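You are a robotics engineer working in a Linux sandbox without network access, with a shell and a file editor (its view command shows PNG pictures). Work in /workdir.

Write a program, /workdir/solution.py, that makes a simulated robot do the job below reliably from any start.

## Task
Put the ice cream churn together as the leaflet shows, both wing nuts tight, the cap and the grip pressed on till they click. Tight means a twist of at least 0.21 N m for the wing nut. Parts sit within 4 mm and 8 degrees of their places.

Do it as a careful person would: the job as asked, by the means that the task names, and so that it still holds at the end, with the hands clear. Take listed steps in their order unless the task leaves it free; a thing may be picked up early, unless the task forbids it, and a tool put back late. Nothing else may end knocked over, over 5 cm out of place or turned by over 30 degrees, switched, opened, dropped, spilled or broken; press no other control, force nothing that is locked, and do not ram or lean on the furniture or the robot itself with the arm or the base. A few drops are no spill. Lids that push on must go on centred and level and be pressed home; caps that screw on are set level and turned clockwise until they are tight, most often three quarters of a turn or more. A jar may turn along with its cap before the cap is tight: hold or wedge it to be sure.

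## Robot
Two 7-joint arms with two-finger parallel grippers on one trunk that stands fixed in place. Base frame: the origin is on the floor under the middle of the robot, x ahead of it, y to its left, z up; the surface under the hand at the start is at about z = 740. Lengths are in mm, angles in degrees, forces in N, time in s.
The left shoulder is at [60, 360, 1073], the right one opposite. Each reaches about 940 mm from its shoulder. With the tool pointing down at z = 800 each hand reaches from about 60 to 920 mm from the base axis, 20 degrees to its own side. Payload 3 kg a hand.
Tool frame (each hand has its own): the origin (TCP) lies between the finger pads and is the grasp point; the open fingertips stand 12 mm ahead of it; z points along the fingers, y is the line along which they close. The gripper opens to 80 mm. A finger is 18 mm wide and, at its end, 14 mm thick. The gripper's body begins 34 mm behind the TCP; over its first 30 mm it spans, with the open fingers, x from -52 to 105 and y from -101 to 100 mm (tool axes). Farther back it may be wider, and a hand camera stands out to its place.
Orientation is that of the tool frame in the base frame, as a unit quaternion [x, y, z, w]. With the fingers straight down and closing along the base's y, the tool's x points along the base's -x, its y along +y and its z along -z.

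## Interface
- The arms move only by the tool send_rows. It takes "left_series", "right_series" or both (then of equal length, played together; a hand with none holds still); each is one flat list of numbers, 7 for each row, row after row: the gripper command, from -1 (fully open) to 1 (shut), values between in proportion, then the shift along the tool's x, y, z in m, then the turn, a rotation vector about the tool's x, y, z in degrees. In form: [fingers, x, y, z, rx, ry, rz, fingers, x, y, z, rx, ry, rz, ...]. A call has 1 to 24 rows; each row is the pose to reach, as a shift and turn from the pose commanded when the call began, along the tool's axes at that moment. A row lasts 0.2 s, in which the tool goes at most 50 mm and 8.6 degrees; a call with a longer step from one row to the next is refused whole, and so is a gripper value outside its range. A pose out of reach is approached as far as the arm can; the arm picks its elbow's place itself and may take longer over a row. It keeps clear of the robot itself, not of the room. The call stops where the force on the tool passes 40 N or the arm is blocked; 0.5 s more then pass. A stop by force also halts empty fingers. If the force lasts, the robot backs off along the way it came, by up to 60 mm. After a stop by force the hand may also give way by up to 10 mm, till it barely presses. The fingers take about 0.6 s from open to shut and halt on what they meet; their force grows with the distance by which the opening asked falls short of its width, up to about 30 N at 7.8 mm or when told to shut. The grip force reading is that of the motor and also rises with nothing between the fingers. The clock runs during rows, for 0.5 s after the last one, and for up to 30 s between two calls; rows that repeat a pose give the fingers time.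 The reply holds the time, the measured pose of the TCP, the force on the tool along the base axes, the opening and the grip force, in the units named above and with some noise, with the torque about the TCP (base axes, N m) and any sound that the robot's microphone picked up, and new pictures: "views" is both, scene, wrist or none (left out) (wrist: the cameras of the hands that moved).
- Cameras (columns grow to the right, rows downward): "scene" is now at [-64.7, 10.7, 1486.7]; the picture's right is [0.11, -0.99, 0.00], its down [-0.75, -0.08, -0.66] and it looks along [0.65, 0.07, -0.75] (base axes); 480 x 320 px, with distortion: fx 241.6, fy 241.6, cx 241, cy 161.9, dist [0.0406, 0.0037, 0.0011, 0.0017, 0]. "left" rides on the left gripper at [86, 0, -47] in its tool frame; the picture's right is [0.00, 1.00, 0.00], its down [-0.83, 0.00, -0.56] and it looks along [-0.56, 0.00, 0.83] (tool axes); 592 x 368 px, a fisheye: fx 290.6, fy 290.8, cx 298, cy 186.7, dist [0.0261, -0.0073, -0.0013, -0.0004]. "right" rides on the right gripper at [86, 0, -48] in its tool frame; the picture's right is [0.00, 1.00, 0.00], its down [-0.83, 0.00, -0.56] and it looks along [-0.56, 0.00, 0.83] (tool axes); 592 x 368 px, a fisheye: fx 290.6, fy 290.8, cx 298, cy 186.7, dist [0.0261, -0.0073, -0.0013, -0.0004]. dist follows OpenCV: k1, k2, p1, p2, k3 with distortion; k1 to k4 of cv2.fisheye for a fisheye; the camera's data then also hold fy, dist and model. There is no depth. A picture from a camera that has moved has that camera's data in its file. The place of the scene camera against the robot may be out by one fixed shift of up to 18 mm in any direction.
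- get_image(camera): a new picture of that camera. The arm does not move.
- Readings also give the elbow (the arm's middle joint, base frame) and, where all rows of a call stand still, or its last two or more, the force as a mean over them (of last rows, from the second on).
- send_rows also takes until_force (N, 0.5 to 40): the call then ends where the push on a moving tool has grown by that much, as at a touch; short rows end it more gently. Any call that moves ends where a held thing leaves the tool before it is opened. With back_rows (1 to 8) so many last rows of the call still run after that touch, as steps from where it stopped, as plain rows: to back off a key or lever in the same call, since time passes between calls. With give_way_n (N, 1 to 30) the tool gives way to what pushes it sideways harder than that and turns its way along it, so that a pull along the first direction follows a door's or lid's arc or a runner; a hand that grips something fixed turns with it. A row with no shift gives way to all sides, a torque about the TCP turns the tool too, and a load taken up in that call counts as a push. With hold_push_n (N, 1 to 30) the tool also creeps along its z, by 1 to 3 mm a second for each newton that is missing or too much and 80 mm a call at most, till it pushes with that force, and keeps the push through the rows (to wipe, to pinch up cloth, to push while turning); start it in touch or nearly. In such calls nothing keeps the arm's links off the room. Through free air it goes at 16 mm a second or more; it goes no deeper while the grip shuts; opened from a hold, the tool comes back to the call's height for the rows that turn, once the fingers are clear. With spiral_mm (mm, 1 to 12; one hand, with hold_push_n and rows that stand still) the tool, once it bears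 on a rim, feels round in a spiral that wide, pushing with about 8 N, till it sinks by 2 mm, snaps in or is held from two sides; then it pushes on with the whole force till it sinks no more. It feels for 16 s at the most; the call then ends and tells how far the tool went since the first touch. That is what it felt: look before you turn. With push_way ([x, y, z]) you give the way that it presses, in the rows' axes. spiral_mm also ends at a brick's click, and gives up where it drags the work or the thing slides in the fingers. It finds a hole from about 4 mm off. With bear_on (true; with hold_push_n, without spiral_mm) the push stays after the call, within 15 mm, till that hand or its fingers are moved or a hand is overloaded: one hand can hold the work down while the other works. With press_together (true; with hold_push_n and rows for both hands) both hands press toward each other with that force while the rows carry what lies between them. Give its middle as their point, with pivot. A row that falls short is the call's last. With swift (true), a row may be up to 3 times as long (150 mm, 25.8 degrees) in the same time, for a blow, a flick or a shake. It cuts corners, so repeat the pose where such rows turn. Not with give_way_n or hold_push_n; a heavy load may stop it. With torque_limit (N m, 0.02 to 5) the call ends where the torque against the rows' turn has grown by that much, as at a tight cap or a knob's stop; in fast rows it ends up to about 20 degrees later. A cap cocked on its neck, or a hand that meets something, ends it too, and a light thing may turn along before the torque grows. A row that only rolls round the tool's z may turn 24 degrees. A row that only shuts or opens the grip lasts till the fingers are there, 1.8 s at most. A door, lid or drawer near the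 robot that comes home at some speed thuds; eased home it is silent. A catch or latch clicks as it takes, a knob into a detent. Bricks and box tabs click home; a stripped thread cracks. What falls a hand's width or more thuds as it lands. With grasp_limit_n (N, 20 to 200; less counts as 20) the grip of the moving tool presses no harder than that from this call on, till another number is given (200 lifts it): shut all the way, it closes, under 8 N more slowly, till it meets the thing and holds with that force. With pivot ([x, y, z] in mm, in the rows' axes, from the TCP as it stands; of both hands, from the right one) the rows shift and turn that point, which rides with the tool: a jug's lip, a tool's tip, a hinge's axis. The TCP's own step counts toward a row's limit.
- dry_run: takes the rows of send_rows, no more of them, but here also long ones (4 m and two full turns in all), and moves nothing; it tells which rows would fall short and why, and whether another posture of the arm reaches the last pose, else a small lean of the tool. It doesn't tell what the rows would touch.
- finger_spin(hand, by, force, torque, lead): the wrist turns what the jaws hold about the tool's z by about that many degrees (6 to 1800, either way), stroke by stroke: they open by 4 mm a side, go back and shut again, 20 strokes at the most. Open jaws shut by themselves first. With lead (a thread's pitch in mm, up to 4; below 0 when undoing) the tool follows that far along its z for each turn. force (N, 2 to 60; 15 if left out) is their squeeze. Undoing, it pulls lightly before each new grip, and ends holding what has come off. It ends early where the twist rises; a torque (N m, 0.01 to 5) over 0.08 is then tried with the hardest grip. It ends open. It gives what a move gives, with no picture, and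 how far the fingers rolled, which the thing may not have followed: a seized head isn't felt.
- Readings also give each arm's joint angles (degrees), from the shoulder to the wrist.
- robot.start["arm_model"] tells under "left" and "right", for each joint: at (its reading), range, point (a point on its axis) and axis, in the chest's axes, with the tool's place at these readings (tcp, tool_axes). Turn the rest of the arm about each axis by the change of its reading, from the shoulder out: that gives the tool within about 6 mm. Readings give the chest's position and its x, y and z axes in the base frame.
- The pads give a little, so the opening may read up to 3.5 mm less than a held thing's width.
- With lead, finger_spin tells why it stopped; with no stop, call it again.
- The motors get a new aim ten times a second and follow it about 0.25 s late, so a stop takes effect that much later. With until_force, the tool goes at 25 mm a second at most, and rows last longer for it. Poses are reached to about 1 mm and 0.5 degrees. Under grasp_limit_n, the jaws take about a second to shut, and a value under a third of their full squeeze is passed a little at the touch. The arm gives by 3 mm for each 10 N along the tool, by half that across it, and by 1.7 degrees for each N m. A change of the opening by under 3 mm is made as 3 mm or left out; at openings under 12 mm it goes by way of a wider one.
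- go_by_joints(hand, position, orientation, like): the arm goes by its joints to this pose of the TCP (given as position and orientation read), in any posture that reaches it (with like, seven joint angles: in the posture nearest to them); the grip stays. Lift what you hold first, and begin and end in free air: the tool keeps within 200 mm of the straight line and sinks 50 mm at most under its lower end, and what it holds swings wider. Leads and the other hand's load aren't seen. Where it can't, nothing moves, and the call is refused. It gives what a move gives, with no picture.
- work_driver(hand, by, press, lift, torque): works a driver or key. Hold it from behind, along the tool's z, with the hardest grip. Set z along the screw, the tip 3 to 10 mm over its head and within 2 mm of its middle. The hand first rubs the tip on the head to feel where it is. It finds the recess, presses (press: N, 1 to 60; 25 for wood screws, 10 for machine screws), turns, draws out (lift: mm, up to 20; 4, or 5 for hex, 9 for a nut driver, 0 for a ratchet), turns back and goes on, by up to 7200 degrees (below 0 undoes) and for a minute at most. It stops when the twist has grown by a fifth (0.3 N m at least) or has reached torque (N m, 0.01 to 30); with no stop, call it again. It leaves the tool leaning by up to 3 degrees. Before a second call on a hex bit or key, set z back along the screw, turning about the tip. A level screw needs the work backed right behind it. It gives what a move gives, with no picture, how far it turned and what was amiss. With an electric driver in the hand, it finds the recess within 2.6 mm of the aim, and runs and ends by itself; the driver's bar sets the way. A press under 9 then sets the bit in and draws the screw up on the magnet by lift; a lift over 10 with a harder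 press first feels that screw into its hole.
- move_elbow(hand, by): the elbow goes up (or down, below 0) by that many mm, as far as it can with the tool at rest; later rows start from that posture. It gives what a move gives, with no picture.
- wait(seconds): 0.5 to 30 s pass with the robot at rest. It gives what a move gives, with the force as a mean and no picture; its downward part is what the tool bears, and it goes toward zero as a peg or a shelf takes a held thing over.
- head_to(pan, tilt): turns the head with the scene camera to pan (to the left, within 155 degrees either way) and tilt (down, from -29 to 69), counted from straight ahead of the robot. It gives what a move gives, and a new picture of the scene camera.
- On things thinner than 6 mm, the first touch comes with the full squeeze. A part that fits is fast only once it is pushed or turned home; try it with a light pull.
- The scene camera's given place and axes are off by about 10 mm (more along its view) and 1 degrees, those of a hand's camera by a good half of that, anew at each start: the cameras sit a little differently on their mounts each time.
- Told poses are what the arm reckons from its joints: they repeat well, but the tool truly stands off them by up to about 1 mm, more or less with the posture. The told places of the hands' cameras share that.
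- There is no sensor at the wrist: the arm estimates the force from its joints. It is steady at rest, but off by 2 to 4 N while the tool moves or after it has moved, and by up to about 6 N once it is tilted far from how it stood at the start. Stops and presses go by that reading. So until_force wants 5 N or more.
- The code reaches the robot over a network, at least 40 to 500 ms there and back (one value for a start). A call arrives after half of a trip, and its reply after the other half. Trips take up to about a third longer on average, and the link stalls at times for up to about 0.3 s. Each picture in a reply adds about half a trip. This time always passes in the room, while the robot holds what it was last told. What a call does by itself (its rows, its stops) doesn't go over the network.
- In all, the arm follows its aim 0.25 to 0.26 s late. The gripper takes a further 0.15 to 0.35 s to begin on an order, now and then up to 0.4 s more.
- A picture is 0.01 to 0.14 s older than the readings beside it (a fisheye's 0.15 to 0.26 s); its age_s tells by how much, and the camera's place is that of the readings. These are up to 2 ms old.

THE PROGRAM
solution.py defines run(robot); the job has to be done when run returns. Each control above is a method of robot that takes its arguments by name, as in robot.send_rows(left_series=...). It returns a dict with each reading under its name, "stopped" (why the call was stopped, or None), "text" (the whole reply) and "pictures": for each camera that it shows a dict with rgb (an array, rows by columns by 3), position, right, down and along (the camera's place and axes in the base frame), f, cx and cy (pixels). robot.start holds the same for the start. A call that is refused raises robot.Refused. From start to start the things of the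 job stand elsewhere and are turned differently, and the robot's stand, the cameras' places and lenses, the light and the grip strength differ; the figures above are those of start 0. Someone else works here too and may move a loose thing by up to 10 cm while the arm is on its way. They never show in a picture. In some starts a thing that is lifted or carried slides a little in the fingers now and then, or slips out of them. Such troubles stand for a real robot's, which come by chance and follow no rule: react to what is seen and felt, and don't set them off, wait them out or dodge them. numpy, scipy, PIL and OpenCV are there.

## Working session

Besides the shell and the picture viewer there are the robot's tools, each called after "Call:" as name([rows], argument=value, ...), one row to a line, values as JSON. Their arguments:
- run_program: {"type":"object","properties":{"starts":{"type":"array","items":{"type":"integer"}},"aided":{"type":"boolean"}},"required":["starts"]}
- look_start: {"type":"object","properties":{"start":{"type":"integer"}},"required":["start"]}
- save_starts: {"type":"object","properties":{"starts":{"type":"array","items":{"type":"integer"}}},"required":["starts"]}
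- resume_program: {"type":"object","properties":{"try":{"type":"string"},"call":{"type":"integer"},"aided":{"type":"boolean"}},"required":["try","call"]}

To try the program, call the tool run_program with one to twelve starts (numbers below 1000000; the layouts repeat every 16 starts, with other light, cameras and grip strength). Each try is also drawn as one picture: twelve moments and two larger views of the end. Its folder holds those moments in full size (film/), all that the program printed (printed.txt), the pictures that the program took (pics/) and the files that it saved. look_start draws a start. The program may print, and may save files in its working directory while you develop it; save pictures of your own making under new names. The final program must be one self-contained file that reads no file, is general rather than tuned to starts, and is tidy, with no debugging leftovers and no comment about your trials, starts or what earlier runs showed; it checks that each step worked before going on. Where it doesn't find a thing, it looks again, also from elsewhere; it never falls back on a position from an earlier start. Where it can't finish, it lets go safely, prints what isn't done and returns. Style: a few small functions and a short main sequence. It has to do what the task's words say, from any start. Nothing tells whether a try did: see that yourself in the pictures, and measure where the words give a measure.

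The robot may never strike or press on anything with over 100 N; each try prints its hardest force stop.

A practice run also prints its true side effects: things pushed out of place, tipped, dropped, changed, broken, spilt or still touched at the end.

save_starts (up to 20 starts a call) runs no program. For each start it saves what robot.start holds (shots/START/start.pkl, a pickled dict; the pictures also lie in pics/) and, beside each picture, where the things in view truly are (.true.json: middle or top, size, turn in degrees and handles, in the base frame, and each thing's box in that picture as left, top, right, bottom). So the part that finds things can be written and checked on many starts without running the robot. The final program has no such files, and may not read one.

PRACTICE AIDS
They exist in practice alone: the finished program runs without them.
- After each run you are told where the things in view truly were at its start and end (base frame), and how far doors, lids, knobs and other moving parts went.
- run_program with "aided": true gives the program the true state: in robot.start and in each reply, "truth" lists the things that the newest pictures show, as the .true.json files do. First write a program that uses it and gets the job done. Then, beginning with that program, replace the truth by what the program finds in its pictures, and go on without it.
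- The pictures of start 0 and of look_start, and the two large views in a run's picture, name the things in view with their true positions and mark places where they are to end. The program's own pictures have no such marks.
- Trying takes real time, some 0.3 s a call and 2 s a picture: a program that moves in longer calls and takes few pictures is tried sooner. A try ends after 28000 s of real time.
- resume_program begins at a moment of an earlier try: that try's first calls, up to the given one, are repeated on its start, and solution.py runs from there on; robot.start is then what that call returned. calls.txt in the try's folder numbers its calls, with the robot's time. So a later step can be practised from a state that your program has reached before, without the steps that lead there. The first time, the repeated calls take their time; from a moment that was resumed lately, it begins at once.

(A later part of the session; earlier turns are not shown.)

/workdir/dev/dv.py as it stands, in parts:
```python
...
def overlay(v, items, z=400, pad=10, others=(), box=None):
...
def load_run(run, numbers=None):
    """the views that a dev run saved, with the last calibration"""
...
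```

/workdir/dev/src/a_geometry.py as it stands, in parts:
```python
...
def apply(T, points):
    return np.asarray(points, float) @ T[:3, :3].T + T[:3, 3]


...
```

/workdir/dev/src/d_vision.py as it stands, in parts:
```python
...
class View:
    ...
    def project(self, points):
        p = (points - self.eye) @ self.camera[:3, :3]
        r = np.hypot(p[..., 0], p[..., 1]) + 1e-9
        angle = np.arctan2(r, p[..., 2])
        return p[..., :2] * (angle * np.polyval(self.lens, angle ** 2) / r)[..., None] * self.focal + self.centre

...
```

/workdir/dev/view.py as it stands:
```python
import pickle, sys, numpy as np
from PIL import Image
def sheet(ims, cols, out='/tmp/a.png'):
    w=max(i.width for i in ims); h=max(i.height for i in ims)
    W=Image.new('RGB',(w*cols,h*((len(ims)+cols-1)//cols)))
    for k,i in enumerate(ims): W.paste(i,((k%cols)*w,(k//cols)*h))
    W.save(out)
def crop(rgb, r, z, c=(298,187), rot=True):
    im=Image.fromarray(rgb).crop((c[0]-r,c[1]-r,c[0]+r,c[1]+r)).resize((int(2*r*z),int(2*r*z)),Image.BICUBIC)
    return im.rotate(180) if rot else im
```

View /tmp/a.png

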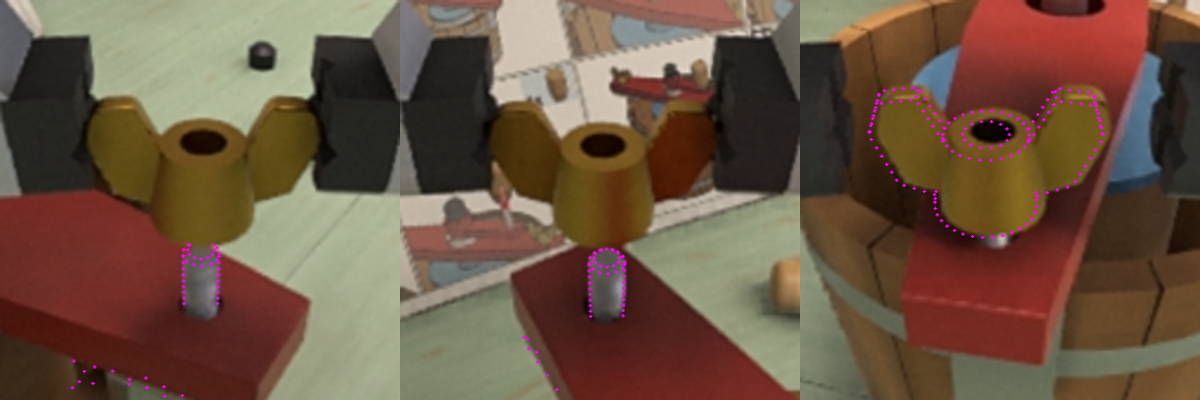

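Call:
run_program(starts=[0,2,5,8,10,11])

```text
start 0: the program ran to its end; ended at 701 s after 363 calls; force stops 0; side effects: churn nut is still touched; picture: runs/022_start0/film.png
truly, at the start (base frame, mm): churn tub middle [581.0, 138.0, 822.0], turned -175.0 degrees; cream can middle [766.0, 237.0, 792.0], turned 77.0 degrees; churn dasher middle [804.0, 447.0, 824.0], turned 100.0 degrees; can lid middle [521.0, 292.0, 752.0], turned -179.0 degrees; churn yoke middle [448.0, -64.0, 746.0], turned 175.0 degrees; bearing bush middle [465.0, 409.0, 750.0], turned -143.0 degrees; churn crank middle [624.0, -41.0, 759.0], turned 174.0 degrees; wing nut middle [777.0, 139.0, 746.0], turned -74.0 degrees; wing nut middle [475.0, -147.0, 746.0], turned 52.0 degrees; shaft cap middle [664.0, -198.0, 748.0], turned 162.0 degrees; crank grip middle [757.0, -4.0, 752.0], turned -120.0 degrees
truly, at the end (base frame, mm): churn tub middle [576.0, 135.0, 822.0], turned -171.0 degrees; cream can middle [576.0, 134.0, 806.0], turned 51.0 degrees; churn dasher middle [575.0, 135.0, 842.0], turned 9.0 degrees; can lid middle [575.0, 134.0, 865.0], turned -170.0 degrees; churn yoke middle [576.0, 134.0, 886.0], turned -171.0 degrees; bearing bush middle [465.0, 409.0, 750.0], turned -143.0 degrees; churn crank middle [624.0, -41.0, 759.0], turned 174.0 degrees; wing nut middle [482.0, 121.0, 902.0], turned 139.0 degrees; wing nut middle [378.0, -560.0, 1089.0], turned -90.0 degrees; shaft cap middle [664.0, -198.0, 748.0], turned 162.0 degrees; crank grip middle [757.0, -4.0, 752.0], turned -120.0 degrees
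the right hand did not arrive (None)

start 2: the program ran to its end; ended at 775 s after 427 calls; force stops 0; side effects: none; picture: runs/022_start2/film.png
truly, at the start (base frame, mm): churn tub middle [521.0, 21.0, 822.0], turned -177.0 degrees; cream can middle [735.0, 110.0, 792.0], turned 38.0 degrees; churn dasher middle [760.0, 243.0, 824.0], turned -149.0 degrees; can lid middle [558.0, 226.0, 752.0], turned 131.0 degrees; churn yoke middle [650.0, -248.0, 746.0], turned -85.0 degrees; bearing bush middle [730.0, 350.0, 750.0], turned 133.0 degrees; churn crank middle [772.0, -141.0, 759.0], turned -21.0 degrees; wing nut middle [470.0, -187.0, 746.0], turned -46.0 degrees; wing nut middle [731.0, -209.0, 746.0], turned -126.0 degrees; shaft cap middle [763.0, -29.0, 748.0], turned -14.0 degrees; crank grip middle [579.0, -239.0, 752.0], turned 157.0 degrees; leaflet middle [946.0, 35.0, 873.0], turned -91.0 degrees
truly, at the end (base frame, mm): churn tub middle [521.0, 18.0, 822.0], turned -179.0 degrees; cream can middle [521.0, 17.0, 806.0], turned 36.0 degrees; churn dasher middle [522.0, 17.0, 842.0], turned -179.0 degrees; can lid middle [522.0, 17.0, 865.0], turned 131.0 degrees; churn yoke middle [521.0, 18.0, 886.0], turned 2.0 degrees; bearing bush middle [730.0, 350.0, 750.0], turned 133.0 degrees; churn crank middle [772.0, -141.0, 759.0], turned -21.0 degrees; wing nut middle [616.0, 20.0, 904.0], turned 64.0 degrees; wing nut middle [426.0, 16.0, 902.0], turned -80.0 degrees; shaft cap middle [763.0, -29.0, 748.0], turned -14.0 degrees; crank grip middle [579.0, -239.0, 752.0], turned 157.0 degrees
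the wing nut is not on its stud

start 5: the program ran to its end; ended at 550 s after 249 calls; force stops 0; side effects: none; picture: runs/022_start5/film.png
truly, at the start (base frame, mm): churn tub middle [560.0, 68.0, 822.0], turned -88.0 degrees; cream can middle [748.0, 197.0, 792.0], turned -3.0 degrees; churn dasher middle [867.0, 331.0, 824.0], turned -150.0 degrees; can lid middle [490.0, 276.0, 752.0], turned 122.0 degrees; churn yoke middle [788.0, -437.0, 746.0], turned -12.0 degrees; bearing bush middle [787.0, -29.0, 750.0], turned 160.0 degrees; churn crank middle [761.0, -174.0, 759.0], turned 87.0 degrees; wing nut middle [704.0, 86.0, 746.0], turned 6.0 degrees; wing nut middle [544.0, -86.0, 746.0], turned 0.0 degrees; shaft cap middle [825.0, -256.0, 748.0], turned 11.0 degrees; crank grip middle [720.0, -274.0, 752.0], turned 37.0 degrees
truly, at the end (base frame, mm): churn tub middle [560.0, 67.0, 822.0], turned -87.0 degrees; cream can middle [561.0, 68.0, 806.0], turned -58.0 degrees; churn dasher middle [561.0, 68.0, 842.0], turned -87.0 degrees; can lid middle [561.0, 68.0, 865.0], turned 96.0 degrees; churn yoke middle [560.0, 67.0, 886.0], turned 93.0 degrees; bearing bush middle [787.0, -29.0, 750.0], turned 160.0 degrees; churn crank middle [761.0, -174.0, 759.0], turned 87.0 degrees; wing nut middle [704.0, 86.0, 746.0], turned 6.0 degrees; wing nut middle [565.0, -27.0, 906.0], turned -97.0 degrees; shaft cap middle [825.0, -256.0, 748.0], turned 11.0 degrees; crank grip middle [720.0, -274.0, 752.0], turned 37.0 degrees
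the wing nut is not on its stud

start 8: the program ran to its end; ended at 255 s after 111 calls; force stops 0; side effects: none; picture: runs/022_start8/film.png
truly, at the start (base frame, mm): churn tub middle [620.0, 97.0, 822.0], turned -21.0 degrees; cream can middle [583.0, 334.0, 792.0], turned 68.0 degrees; churn dasher middle [361.0, 236.0, 824.0], turned -21.0 degrees; can lid middle [789.0, 432.0, 752.0], turned -140.0 degrees; churn yoke middle [495.0, -103.0, 746.0], turned -164.0 degrees; bearing bush middle [385.0, 332.0, 750.0], turned -90.0 degrees; churn crank middle [554.0, -232.0, 759.0], turned 72.0 degrees; wing nut middle [445.0, 205.0, 746.0], turned 139.0 degrees; wing nut middle [664.0, -118.0, 746.0], turned -98.0 degrees; shaft cap middle [854.0, -246.0, 748.0], turned -28.0 degrees; crank grip middle [654.0, -180.0, 752.0], turned 36.0 degrees
truly, at the end (base frame, mm): churn tub middle [620.0, 97.0, 822.0], turned -21.0 degrees; cream can middle [620.0, 97.0, 806.0], turned 42.0 degrees; churn dasher middle [620.0, 96.0, 842.0], turned -20.0 degrees; can lid middle [708.0, 439.0, 752.0], turned -141.0 degrees; churn yoke middle [495.0, -103.0, 746.0], turned -164.0 degrees; bearing bush middle [385.0, 332.0, 750.0], turned -90.0 degrees; churn crank middle [554.0, -232.0, 759.0], turned 72.0 degrees; wing nut middle [445.0, 205.0, 746.0], turned 139.0 degrees; wing nut middle [664.0, -118.0, 746.0], turned -98.0 degrees; shaft cap middle [854.0, -246.0, 748.0], turned -28.0 degrees; crank grip middle [654.0, -180.0, 752.0], turned 36.0 degrees
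the lid is out of reach

start 10: the program ran to its end; ended at 646 s after 260 calls; force stops 0; side effects: none; picture: runs/022_start10/film.png
truly, at the start (base frame, mm): churn tub middle [619.0, 113.0, 822.0], turned -81.0 degrees; cream can middle [779.0, 7.0, 792.0], turned 100.0 degrees; churn dasher middle [769.0, 345.0, 824.0], turned 71.0 degrees; can lid middle [456.0, 266.0, 752.0], turned 85.0 degrees; churn yoke middle [456.0, -108.0, 746.0], turned 95.0 degrees; bearing bush middle [800.0, 170.0, 750.0], turned 42.0 degrees; churn crank middle [463.0, 69.0, 759.0], turned -7.0 degrees; wing nut middle [671.0, -199.0, 746.0], turned 69.0 degrees; wing nut middle [558.0, -84.0, 746.0], turned -94.0 degrees; crank grip middle [810.0, -158.0, 752.0], turned 119.0 degrees
truly, at the end (base frame, mm): churn tub middle [619.0, 113.0, 822.0], turned -81.0 degrees; cream can middle [619.0, 113.0, 806.0], turned 47.0 degrees; churn dasher middle [619.0, 114.0, 842.0], turned 8.0 degrees; can lid middle [620.0, 114.0, 865.0], turned 61.0 degrees; churn yoke middle [619.0, 113.0, 886.0], turned 99.0 degrees; bearing bush middle [800.0, 170.0, 750.0], turned 42.0 degrees; churn crank middle [463.0, 69.0, 759.0], turned -7.0 degrees; wing nut middle [671.0, -199.0, 746.0], turned 69.0 degrees; wing nut middle [360.0, 259.0, 746.0], turned 75.0 degrees; shaft cap middle [747.0, 145.0, 748.0], turned 47.0 degrees; crank grip middle [810.0, -158.0, 752.0], turned 119.0 degrees
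the wing nut could not be taken

start 11: the program ran to its end; ended at 481 s after 223 calls; force stops 0; side effects: none; picture: runs/022_start11/film.png
truly, at the start (base frame, mm): churn tub middle [500.0, 122.0, 822.0], turned -4.0 degrees; cream can middle [585.0, 359.0, 792.0], turned -135.0 degrees; churn dasher middle [426.0, 281.0, 824.0], turned 160.0 degrees; can lid middle [419.0, 423.0, 752.0], turned -153.0 degrees; churn yoke middle [454.0, -241.0, 746.0], turned -142.0 degrees; bearing bush middle [513.0, -13.0, 750.0], turned -162.0 degrees; churn crank middle [672.0, -113.0, 759.0], turned 71.0 degrees; wing nut middle [604.0, -287.0, 746.0], turned 78.0 degrees; wing nut middle [680.0, 106.0, 746.0], turned 53.0 degrees; shaft cap middle [695.0, -41.0, 748.0], turned 49.0 degrees; crank grip middle [595.0, -97.0, 752.0], turned 167.0 degrees
truly, at the end (base frame, mm): churn tub middle [501.0, 120.0, 822.0], turned -6.0 degrees; cream can middle [501.0, 120.0, 806.0], turned -176.0 degrees; churn dasher middle [502.0, 119.0, 842.0], turned 174.0 degrees; can lid middle [502.0, 119.0, 865.0], turned 140.0 degrees; churn yoke middle [502.0, 120.0, 886.0], turned -6.0 degrees; bearing bush middle [513.0, -13.0, 750.0], turned -162.0 degrees; churn crank middle [672.0, -113.0, 759.0], turned 71.0 degrees; wing nut middle [604.0, -287.0, 746.0], turned 78.0 degrees; wing nut middle [596.0, 109.0, 907.0], turned 69.0 degrees; shaft cap middle [695.0, -41.0, 748.0], turned 49.0 degrees; crank grip middle [595.0, -97.0, 752.0], turned 167.0 degrees
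the wing nut is not on its stud
```

```bash
cd /workdir/runs; F="measure_l\|find_again\|approach\|set_down\|CHECKP\|fetch"; sed -n '/CHECKPOINT yoke/,$p' 022_start0/log.txt | grep -v "$F" | cut -c1-200 | sed -n '8,75p'
```

```text
424 #204 v71 sight left tub -> <486.8 128.7 892.0 y-144.2 l0.0> tub <581.3 138.3 740.3 y-174.2 l0.0>
429 #208 v71 steer left -> None off 0.36 -0.29 14.3 [-1.9 -0.7  0.1]
429 #209 v71    > send_rows in row 11 (left hand): the force on the tool changed by as much as was asked  F [ 0.4 -1.5  0.2] z 922.80
434 #211 v71    > send_rows in row 3 (left hand): the force on the tool changed by as much as was asked  F [-1.3  0.9  2. ] z 918.20
435 #211 v71 slide_on left -> True off -0.30 0.70 5.8 [-1.3  0.9  2. ]
444 #218 v72 regrip left wing nut -> None <486.9 128.1 898.0 y-89.9 l0.6> w 31.70 tub <581.8 137.9 740.2 y-174.1 l0.0>
448 #220 v72 run_down left wing nut -> False 31.70
456 #225 v73 regrip left wing nut -> None <486.5 127.7 897.3 y-90.4 l0.6> w 31.70 tub <581.4 137.9 740.1 y-174.0 l0.0>
460 #227 v73 run_down left wing nut -> False 31.70
468 #232 v74 regrip left wing nut -> None <486.4 126.8 896.8 y-90.6 l0.6> w 31.70 tub <581.2 137.7 740.0 y-173.0 l0.0>
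472 #234 v74 run_down left wing nut -> False 31.70
480 #239 v75 regrip left wing nut -> None <486.2 126.3 896.3 y-88.2 l0.6> w 32.00 tub <580.9 137.7 740.2 y-172.3 l0.0>
483 #241 v75 run_down left wing nut -> False 32.00
491 #246 v76 regrip left wing nut -> None <486.1 126.3 895.8 y88.6 l0.6> w 31.70 tub <581.0 138.0 740.0 y-172.9 l0.0>
494 #248 v76 run_down left wing nut -> False 31.70
502 #253 v77 regrip left wing nut -> None <485.7 125.1 895.5 y93.3 l0.6> w 32.00 tub <580.7 137.5 740.0 y-172.8 l0.0>
505 #255 v77 run_down left wing nut -> False 32.00
512 #260 v78 regrip left wing nut -> None <485.6 124.7 894.9 y-90.9 l0.6> w 31.70 tub <580.5 137.7 739.9 y-172.4 l0.0>
515 #262 v78 run_down left wing nut -> False 31.70
522 #267 v79 regrip left wing nut -> None <485.3 124.0 894.7 y-90.7 l0.6> w 31.70 tub <580.2 137.3 740.1 y-172.4 l0.0>
527 #269 v79 run_down left wing nut -> False 31.70
535 #274 v80 regrip left wing nut -> None <484.9 123.4 894.4 y-90.1 l0.6> w 31.70 tub <579.7 137.1 740.3 y-171.8 l0.0>
539 #276 v80 run_down left wing nut -> False 31.70
546 #281 v81 regrip left wing nut -> None <484.4 123.0 893.7 y-89.2 l0.6> w 31.70 tub <579.2 137.2 740.1 y-171.6 l0.0>
550 #283 v81 run_down left wing nut -> False 31.70
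557 #288 v82 regrip left wing nut -> None <484.2 122.0 893.2 y-89.1 l0.6> w 31.70 tub <579.0 136.7 740.1 y-171.3 l0.0>
560 #290 v82 run_down left wing nut -> False 31.70
568 #295 v83 regrip left wing nut -> None <484.1 121.1 892.6 y90.0 l0.6> w 31.70 tub <578.8 136.6 740.0 y-170.8 l0.0>
572 #297 v83 run_down left wing nut -> True 11.40
580 #302 v84 regrip left wing nut -> None <483.0 119.6 891.7 y178.3 l0.6> w 13.00 tub <576.8 135.2 740.0 y-170.8 l0.1>
593 #314 v86 tighten left wing nut -> True idle -0.06 0.09 Mz [9, 15, 14, 1, 0, 9, 29, 40, 45, 76] 13.00 tub <576.5 135.1 740.6 y-170.8 l0.1>
600 #319 v88 inspect left wing nut -> 0.47 <482.4 120.3 892.0 y-177.2 l1.4> tub <576.4 134.8 740.0 y-171.1 l0.2> <574.7 134.9 758.0 y-168.9 l0.2>
600 #319 v88 seated left -> True
600 #319 v88 plan_next wing nut -> (Tr(right yp[150. -50.] w33 goal<356.7 259.4 742.7 y60.0 l20.0>) False)
630 #331 v92 take wing nut -> True w 31.70
640 #335 v93    > send_rows in row 12 (right hand): the force on the tool changed by as much as was asked  F [ 0.1 -2.   1.5] z 758.10
646 #337 v93 plan_next wing nut -> (Tr(right yp[69.  0.] w33 goal<670.2 149.5 891.7 y-21.1 l0.0>) True)
659 #344 v96 take wing nut -> False w 44.70
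659 #344 v96 plan_next wing nut -> (Tr(right yp[69. -0.] w33 goal<670.2 149.5 891.7 y-21.1 l0.0>) True)
673 #353 v100 take wing nut -> True w 32.00
698 #361 v100 sight FAILED the right hand did not arrive (None)
```

```bash
cd /workdir/runs; grep -h "tighten\|heard" 022_start2/log.txt | cut -c1-300; for s in 2 5 11; do echo == $s; tail -5 022_start$s/log.txt | cut -c1-180; done; echo; tail -7 022_start8/log.txt | cut -c1-150; tail -9 022_start10/log.txt | cut -c1-150
```

```text
544 #305 v84 tighten right wing nut -> True idle -0.03 0.05 Mz [2, 21, 30, 36, 35, 43, 54] 12.70 tub <518.7 18.8 740.2 y-175.2 l0.2>
== 2
746 #412 v109 regrip right wing nut -> None <615.2 22.1 895.6 y62.7 l5.0> w 31.70 tub <519.6 19.2 740.7 y-176.9 l5.1>
749 #414 v109 run_down right wing nut -> False 31.70
757 #419 v110 regrip right wing nut -> None <615.4 20.8 895.0 y62.7 l7.1> w 31.70 tub <519.8 18.6 740.6 y-176.8 l7.2>
760 #421 v110 run_down right wing nut -> False 31.70
765 #424 v111 regrip FAILED the wing nut is not on its stud
== 5
518 #234 v74 regrip left wing nut -> None <565.1 -27.3 897.2 y81.6 l0.6> w 32.00 tub <559.9 67.7 740.4 y-86.9 l0.0>
522 #236 v74 run_down left wing nut -> False 32.00
530 #241 v75 regrip left wing nut -> None <565.3 -27.3 896.7 y81.8 l0.6> w 31.80 tub <560.1 67.9 740.4 y-86.9 l0.0>
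535 #243 v75 run_down left wing nut -> False 31.80
540 #246 v76 regrip FAILED the wing nut is not on its stud
== 11
448 #208 v68    > send_rows in row 4 (right hand): the force on the tool changed by as much as was asked  F [ 0.8 -0.1  0.2] z 916.30
450 #208 v68 slide_on right -> True off 0.86 0.18 5.4 [ 0.8 -0.1  0.2]
459 #215 v69 regrip right wing nut -> None <593.7 113.2 897.7 y-107.4 l0.1> w 31.60 tub <499.0 121.1 740.8 y-4.3 l0.0>
463 #217 v69 run_down right wing nut -> False 31.60
468 #220 v70 regrip FAILED the wing nut is not on its stud

231 #103 v35 plan_next lid -> (Tr(left yp[-35.  -0.] w26 goal<618.8 94.8 863.2 y-19.7 l0.0>) True)
242 #109 v38 find -> None
242 #109 v38 find_again lid -> False <952.3 -353.6 739.9 y-0.1 l0.0>
242 #109 v38 approach lid -> False <952.3 -353.6 739.9 y-0.1 l0.0>
242 #109 v38 take lid -> False w 38.40
242 #109 v38 plan_next FAILED the lid is out of reach
242 #109 v38 fetch FAILED the lid is out of reach
608 #248 v80 find_again wing nut -> False <350.1 262.7 748.6 y73.5 l100.0>
608 #248 v80 approach wing nut -> False <350.1 262.7 748.6 y73.5 l100.0>
608 #248 v80 take wing nut -> False w 44.80
608 #248 v80 plan_next wing nut -> (Tr(right yp[150. -50.] w33 goal<356.7 259.4 742.7 y60.0 l20.0>) False)
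641 #258 v83 find -> None
641 #258 v83 find_again wing nut -> False <350.2 262.9 748.7 y73.3 l100.0>
641 #258 v83 approach wing nut -> False <350.2 262.9 748.7 y73.3 l100.0>
641 #258 v83 take wing nut -> False w 44.80
641 #258 v83 fetch FAILED the wing nut could not be taken
```

```bash
cd /workdir/dev; cat > sv.py <<'E'
"""sv.py size cols run/part:view ... : pictures with the model as believed just after them; a run holds on for the later items"""
from dv import *
z=int(sys.argv[1]); cols=int(sys.argv[2]); ims=[]; names='tub lid yoke crank can nut0 nut1 grip bush dasher cap'.split()
for item in sys.argv[3:]:
    if '/' in item: r,item=item.split('/'); run=r.replace('_','_start')
    a=item.split(':'); k=int(a[-1]); V,H,b=load_run(run,{k,k+1}); v=V[k]
    if len(a)==1: ims.append(Image.fromarray(v.rgb).rotate(180).resize((z,z*368//592),Image.BICUBIC)); continue
    idx=[names.index(n) for n in a[0].split(',') if n in names]; nxt=V.get(k+1,v)
    P=[nxt.poses[i] if nxt.d['load']!=i and v.d['load']!=i and '<' not in a[0] else v.poses[i] for i in idx]
    oth=[(p.shape,T) for j,(p,T) in enumerate(zip(b.parts,v.poses)) if j not in idx and T is not None and j!=v.d['load']]
    box=None
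    if a[0].endswith('@'):
        c=v.project(apply(v.tool,[[0,0,18]]))[0].astype(int); box=np.r_[c-85,c+85].clip(0)
    ims.append(overlay(v,[(b.parts[i].shape,T) for i,T in zip(idx,P)],z,others=oth,box=box))
sheet(ims,cols)
E
python3 sv.py 400 3 022_5/nut0,@:76 022_11/nut0,@:70 022_8/36 37 022_10/81 nut0:81
```

```text
Traceback (most recent call last):
  File "/workdir/dev/sv.py", line 14, in <module>
    ims.append(overlay(v,[(b.parts[i].shape,T) for i,T in zip(idx,P)],z,others=oth,box=box))
               ~~~~~~~^^^^^^^^^^^^^^^^^^^^^^^^^^^^^^^^^^^^^^^^^^^^^^^^^^^^^^^^^^^^^^^^^^^^^
  File "/workdir/dev/dv.py", line 29, in overlay
    uv = np.concatenate([v.edges(S, T, others)[1] for S, T in items] + [np.zeros((0, 2))])
                         ~~~~~~~^^^^^^^^^^^^^^
  File "/workdir/dev/src/d_vision.py", line 111, in edges
    points, tangents, outline = shape.edges(T, self.eye, [*others, *(o for o in self.load if o[0] is not shape)])
                                ~~~~~~~~~~~^^^^^^^^^^^^^^^^^^^^^^^^^^^^^^^^^^^^^^^^^^^^^^^^^^^^^^^^^^^^^^^^^^^^^^
  File "/workdir/dev/src/c_shapes.py", line 126, in edges
    to_eye = apply(inverse(T), eye) - self.points
                   ~~~~~~~^^^
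  File "/workdir/dev/src/a_geometry.py", line 48, in inverse
    out[:3, :3] = T[:3, :3].T
                  ~^^^^^^^^
TypeError: 'NoneType' object is not subscriptable
```

View /tmp/a.png

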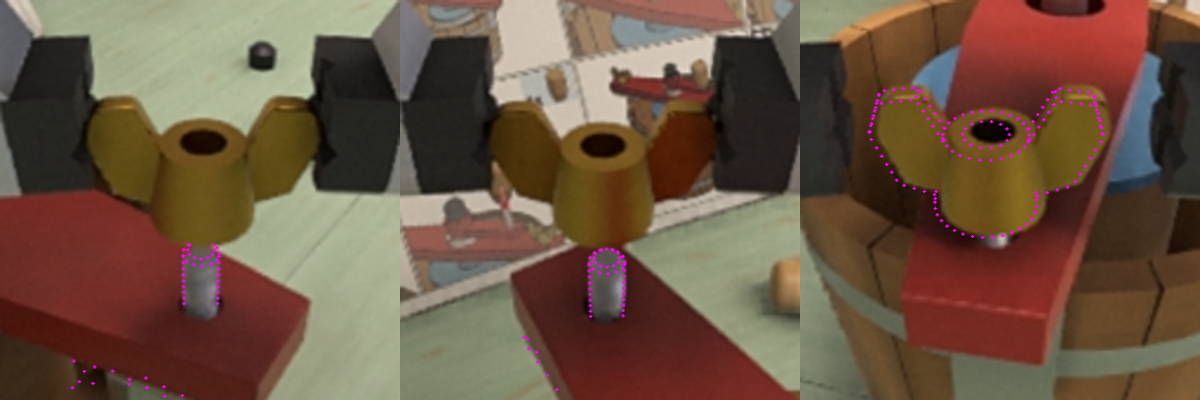

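```bash
cd /workdir/dev; ls; wc -l src/*.py; cat mk.sh; cat src/a_geometry.py src/b_arm.py
```

```text
dv.py
e1.py
e10.py
e11.py
e12.py
e13.py
e14.py
e2.py
e3.py
e4.py
e5.py
e6.py
e7.py
e8.py
e9.py
e_base.py
e_tr.py
e_x.py
ed.py
lib0.py
m_parts.py
m_tub.py
mk.sh
mounts.pkl
par.sh
src
sv.py
t1.py
t_cal.py
t_cal2.py
t_d.py
t_find.py
t_ik.py
t_label.py
t_map.py
t_miss.py
t_nut.py
t_ov.py
t_par.py
t_plan.py
t_ref.py
t_ring.py
t_x.py
view.py
vis0.py
z_log.py
z_tr.py
   98 src/a_geometry.py
  146 src/b_arm.py
  179 src/c_shapes.py
  234 src/d_vision.py
  103 src/e_find.py
  158 src/f_bench.py
  131 src/g_plan.py
   80 src/h_look.py
  110 src/i_handle.py
  105 src/j_job.py
  114 src/k_fasten.py
   93 src/l_main.py
 1551 total
#!/bin/bash
cd /workdir/dev; cat src/*.py z_log.py z_tr.py "$@" > ../solution.py; cd /tmp; python3 -c "import sys; sys.path.insert(0,'/workdir'); import solution"; python3 -m pyflakes /workdir/solution.py 2>/dev/null | head
"""Puts the ice cream churn together as its leaflet shows.

Each part is found with the hand cameras, measured by fitting a model of its edges, measured again
in the fingers, and lowered onto a seat that was measured with the same camera.
Lengths are in mm, angles in degrees, forces in N. A pose is a 4 x 4 matrix.
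"""
import collections
import itertools
import math

import cv2
import numpy as np
from scipy.spatial.distance import cdist
from scipy.spatial.transform import Rotation

TABLE = 740.0
UP = np.array([0.0, 0.0, 1.0])


class Failed(Exception):
    """A step did not work."""


class Dropped(Failed):
    """A part left the fingers."""


# ---------------------------------------------------------------- poses

def pose(x=0.0, y=0.0, z=0.0, yaw=0.0):
    c, s = math.cos(math.radians(yaw)), math.sin(math.radians(yaw))
    return np.array([[c, -s, 0, x], [s, c, 0, y], [0, 0, 1, z], [0, 0, 0, 1.0]])


def turn(vector):
    """A rotation about the origin, from a rotation vector in degrees."""
    T = np.eye(4)
    T[:3, :3] = cv2.Rodrigues(np.radians(np.asarray(vector, float)))[0]
    return T


def turn_of(T):
    return Rotation.from_matrix(T[:3, :3]).as_rotvec(degrees=True)


def inverse(T):
    out = np.eye(4)
    out[:3, :3] = T[:3, :3].T
    out[:3, 3] = -T[:3, :3].T @ T[:3, 3]
    return out


def apply(T, points):
    return np.asarray(points, float) @ T[:3, :3].T + T[:3, 3]


def raised(T, dz):
    return pose(z=dz) @ T


def tool_at(x, y, z, yaw=0.0, pitch=0.0):
    """The tool pointing down. At yaw 0 its camera is on the robot's side; pitch lowers the camera."""
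    return pose(x, y, z, yaw) @ turn([0, 180 - pitch, 0])


def yaw_pitch(T):
    """The yaw and pitch of a tool pose."""
    yaw = math.degrees(math.atan2(-T[0, 1], T[1, 1]))
    return yaw, math.degrees(math.atan2(T[:3, 2] @ heading(yaw), -T[2, 2]))


def heading(yaw):
    return pose(yaw=yaw)[:3, 0]


def bearing(v):
    return math.degrees(math.atan2(v[1], v[0]))


def wrap(angle, period=360.0):
    return (angle + period / 2) % period - period / 2


def lean(T):
    """The angle between a pose's z and the vertical."""
    return math.degrees(math.acos(np.clip(T[2, 2], -1, 1)))


def level(T):
    """A pose set upright."""
    return pose(*T[:3, 3], bearing(T[:3, 0]))


def apart(A, B):
    """The horizontal distance between two poses."""
    return float(np.hypot(*(A[:2, 3] - B[:2, 3])))


# ---------------------------------------------------------------- the arms

class Chain:
    """The joints of one arm."""

    def __init__(self, start, side):
        model = start["arm_model"][side]
        chest = np.array(start["chest position"])
        self.at = np.array(model["at"])
        self.low, self.high = np.array(model["range"]).T
        self.points = np.array(model["point"]) + chest
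        self.axes = np.array([a / np.linalg.norm(a) for a in np.array(model["axis"])])
        self.tool = np.eye(4)
        self.tool[:3, :3] = Rotation.from_matrix(np.array(model["tool_axes"]).T).as_matrix()
        self.tool[:3, 3] = np.array(model["tcp"]) + chest
        self.shoulder = self.points[0]
        self.sign = 1 if side == "left" else -1

    def forward(self, q):
        """The tool's pose, and each joint's point and axis."""
        R, t = np.eye(3), np.zeros(3)
        points, axes = np.empty((7, 3)), np.empty((7, 3))
        for i, angle in enumerate(np.radians(q - self.at)):
            points[i], axes[i] = R @ self.points[i] + t, R @ self.axes[i]
            R = R @ cv2.Rodrigues(self.axes[i] * angle)[0]
            t = points[i] - R @ self.points[i]
        T = np.eye(4)
        T[:3, :3], T[:3, 3] = R, t
        return T @ self.tool, points, axes

    def twist(self, T):
        """The tool's yaw against the arm's plane, counted the way the last joint can get there."""
        yaw = self.sign * (yaw_pitch(T)[0] - bearing(T[:3, 3] - self.shoulder))
        return wrap(yaw + 45) - 45

    def yaw(self, T):
        return self.sign * self.twist(T) + bearing(T[:3, 3] - self.shoulder)

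    def solve(self, T):
        """Joint angles with the elbow up for a tool pose, or None."""
        azimuth = bearing(T[:3, 3] - self.shoulder)
        q = np.array([-self.sign * azimuth, 25, 0, 110, 0, 45, self.twist(T)])
        middle, half = (self.high + self.low) / 2, (self.high - self.low) / 2
        for _ in range(30):
            now, points, axes = self.forward(q)
            error = np.r_[(T[:3, 3] - now[:3, 3]) / 300, cv2.Rodrigues(T[:3, :3] @ now[:3, :3].T)[0].ravel()]
            size = np.linalg.norm(error)
            if size < 0.003:
                return q
            J = np.r_[np.cross(axes, now[:3, 3] - points).T / 300, axes.T]
            ease = np.maximum(1 - ((q - middle) / half) ** 6, 0.02) * [1, 1, 0.3, 1, 1, 1, 1]
            step = ease * (J.T @ np.linalg.solve((J * ease) @ J.T + 1e-3 * np.eye(6), error * min(1, 0.4 / size)))
            q = np.clip(q + np.degrees(step), self.low, self.high)
        return None

    def slack(self, q):
        """How many degrees the posture keeps from a joint's end, a stretched elbow and a stretched wrist."""
        return float(min((q - self.low).min(), (self.high - q).min(), q[3] - 30, q[5] - 14))

    def balls(self, q):
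        """Centres of balls, 62 mm in radius, that cover the wrist and the forearm."""
        T, points, axes = self.forward(q)
        fore = points[4] + np.linspace(0, 0.7, 5)[:, None] * (points[3] - points[4])
        return np.r_[fore, [points[4] + s * 40 * axes[5] for s in (-1, 1)], apply(T, [[0, 0, -165], [0, 0, -230]])]


class Hand:
    """One arm with its gripper and camera."""

    def __init__(self, robot, side):
        self.robot, self.side = robot, side
        self.chain = Chain(robot.start, side)
        self.mount, self.table_tint = np.zeros(6), None
        self.load, self.grasp, self.held_width = None, None, 0.0
        self.read(robot.start)
        self.fingers = float(np.clip(1 - self.width / 40, -1, 1))

    def read(self, reply):
        self.reply = reply
        self.pose = np.eye(4)
        self.pose[:3, :3] = Rotation.from_quat(reply[self.side + "_orientation"]).as_matrix()
        self.pose[:3, 3] = reply[self.side + "_position"]
        self.force = np.array(reply[self.side + "_contact_force"], float)
        self.width = reply[self.side + "_grip_width"]
        self.joints = np.array(reply[self.side + "_joint angles"], float)
        self.torque = np.array(reply[self.side + "_torque"], float)
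        if self.load and ("left the tool" in (reply["stopped"] or "") or self.width < self.held_width - 6):
            part, self.load = self.load, None
            part.pose = None
            raise Dropped(f"the {part.name} slipped out of the fingers")
        if self.load:
            self.load.pose = self.pose @ self.grasp
        return reply

    def hold(self, part, grasp):
        """Notes what is in the fingers, and its pose in the tool frame."""
        self.load, self.grasp, self.held_width = part, grasp, self.width
        if part:
            part.pose = self.pose @ grasp

    def series(self, poses):
        rows = []
        for T in poses:
            step = inverse(self.pose) @ T
            rows += [self.fingers, *(step[:3, 3] / 1000), *turn_of(step)]
        return {self.side + "_series": [float(v) for v in rows]}

    def send(self, poses, **options):
        """One call with a row for each pose. Returns why it stopped, or None."""
        return self.read(self.robot.send_rows(**self.series(poses), **options))["stopped"]

    def follow(self, waypoints, step=40.0, angle=7.5, **options):
        """Goes through the waypoints in straight lines. Returns why it stopped, or None."""
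        while waypoints:
            rows = []
            for A, B in zip([self.pose] + waypoints[:-1], waypoints):
                shift, rotation = B[:3, 3] - A[:3, 3], turn_of(inverse(A) @ B)
                n = math.ceil(max(np.linalg.norm(shift) / step, np.linalg.norm(rotation) / angle, 0.1) - 0.01)
                rows += [pose(*(shift * k / n)) @ A @ turn(rotation * k / n) for k in range(1, n + 1)]
            count = min(24, int(170 / angle))
            stopped = self.send(rows[:count], **options)
            if stopped:
                return stopped
            waypoints = rows[count:]
        return None

    def move(self, T, **options):
        return self.follow([T], **options)

    def unwind(self, T):
        """Goes to a pose by the joints, into the plain posture with the elbow up."""
        self.read(self.robot.go_by_joints(hand=self.side, position=T[:3, 3].tolist(), like=self.chain.solve(T).tolist(),
                                          orientation=Rotation.from_matrix(T[:3, :3]).as_quat().tolist()))

    def open(self, width=80.0):
        self.fingers = 1 - width / 40
        self.send([self.pose])

    def shut(self):
        self.open(0.0)

    def look(self):
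        self.send([self.pose], views="wrist")
        return View(self.reply["pictures"][self.side], self)
```

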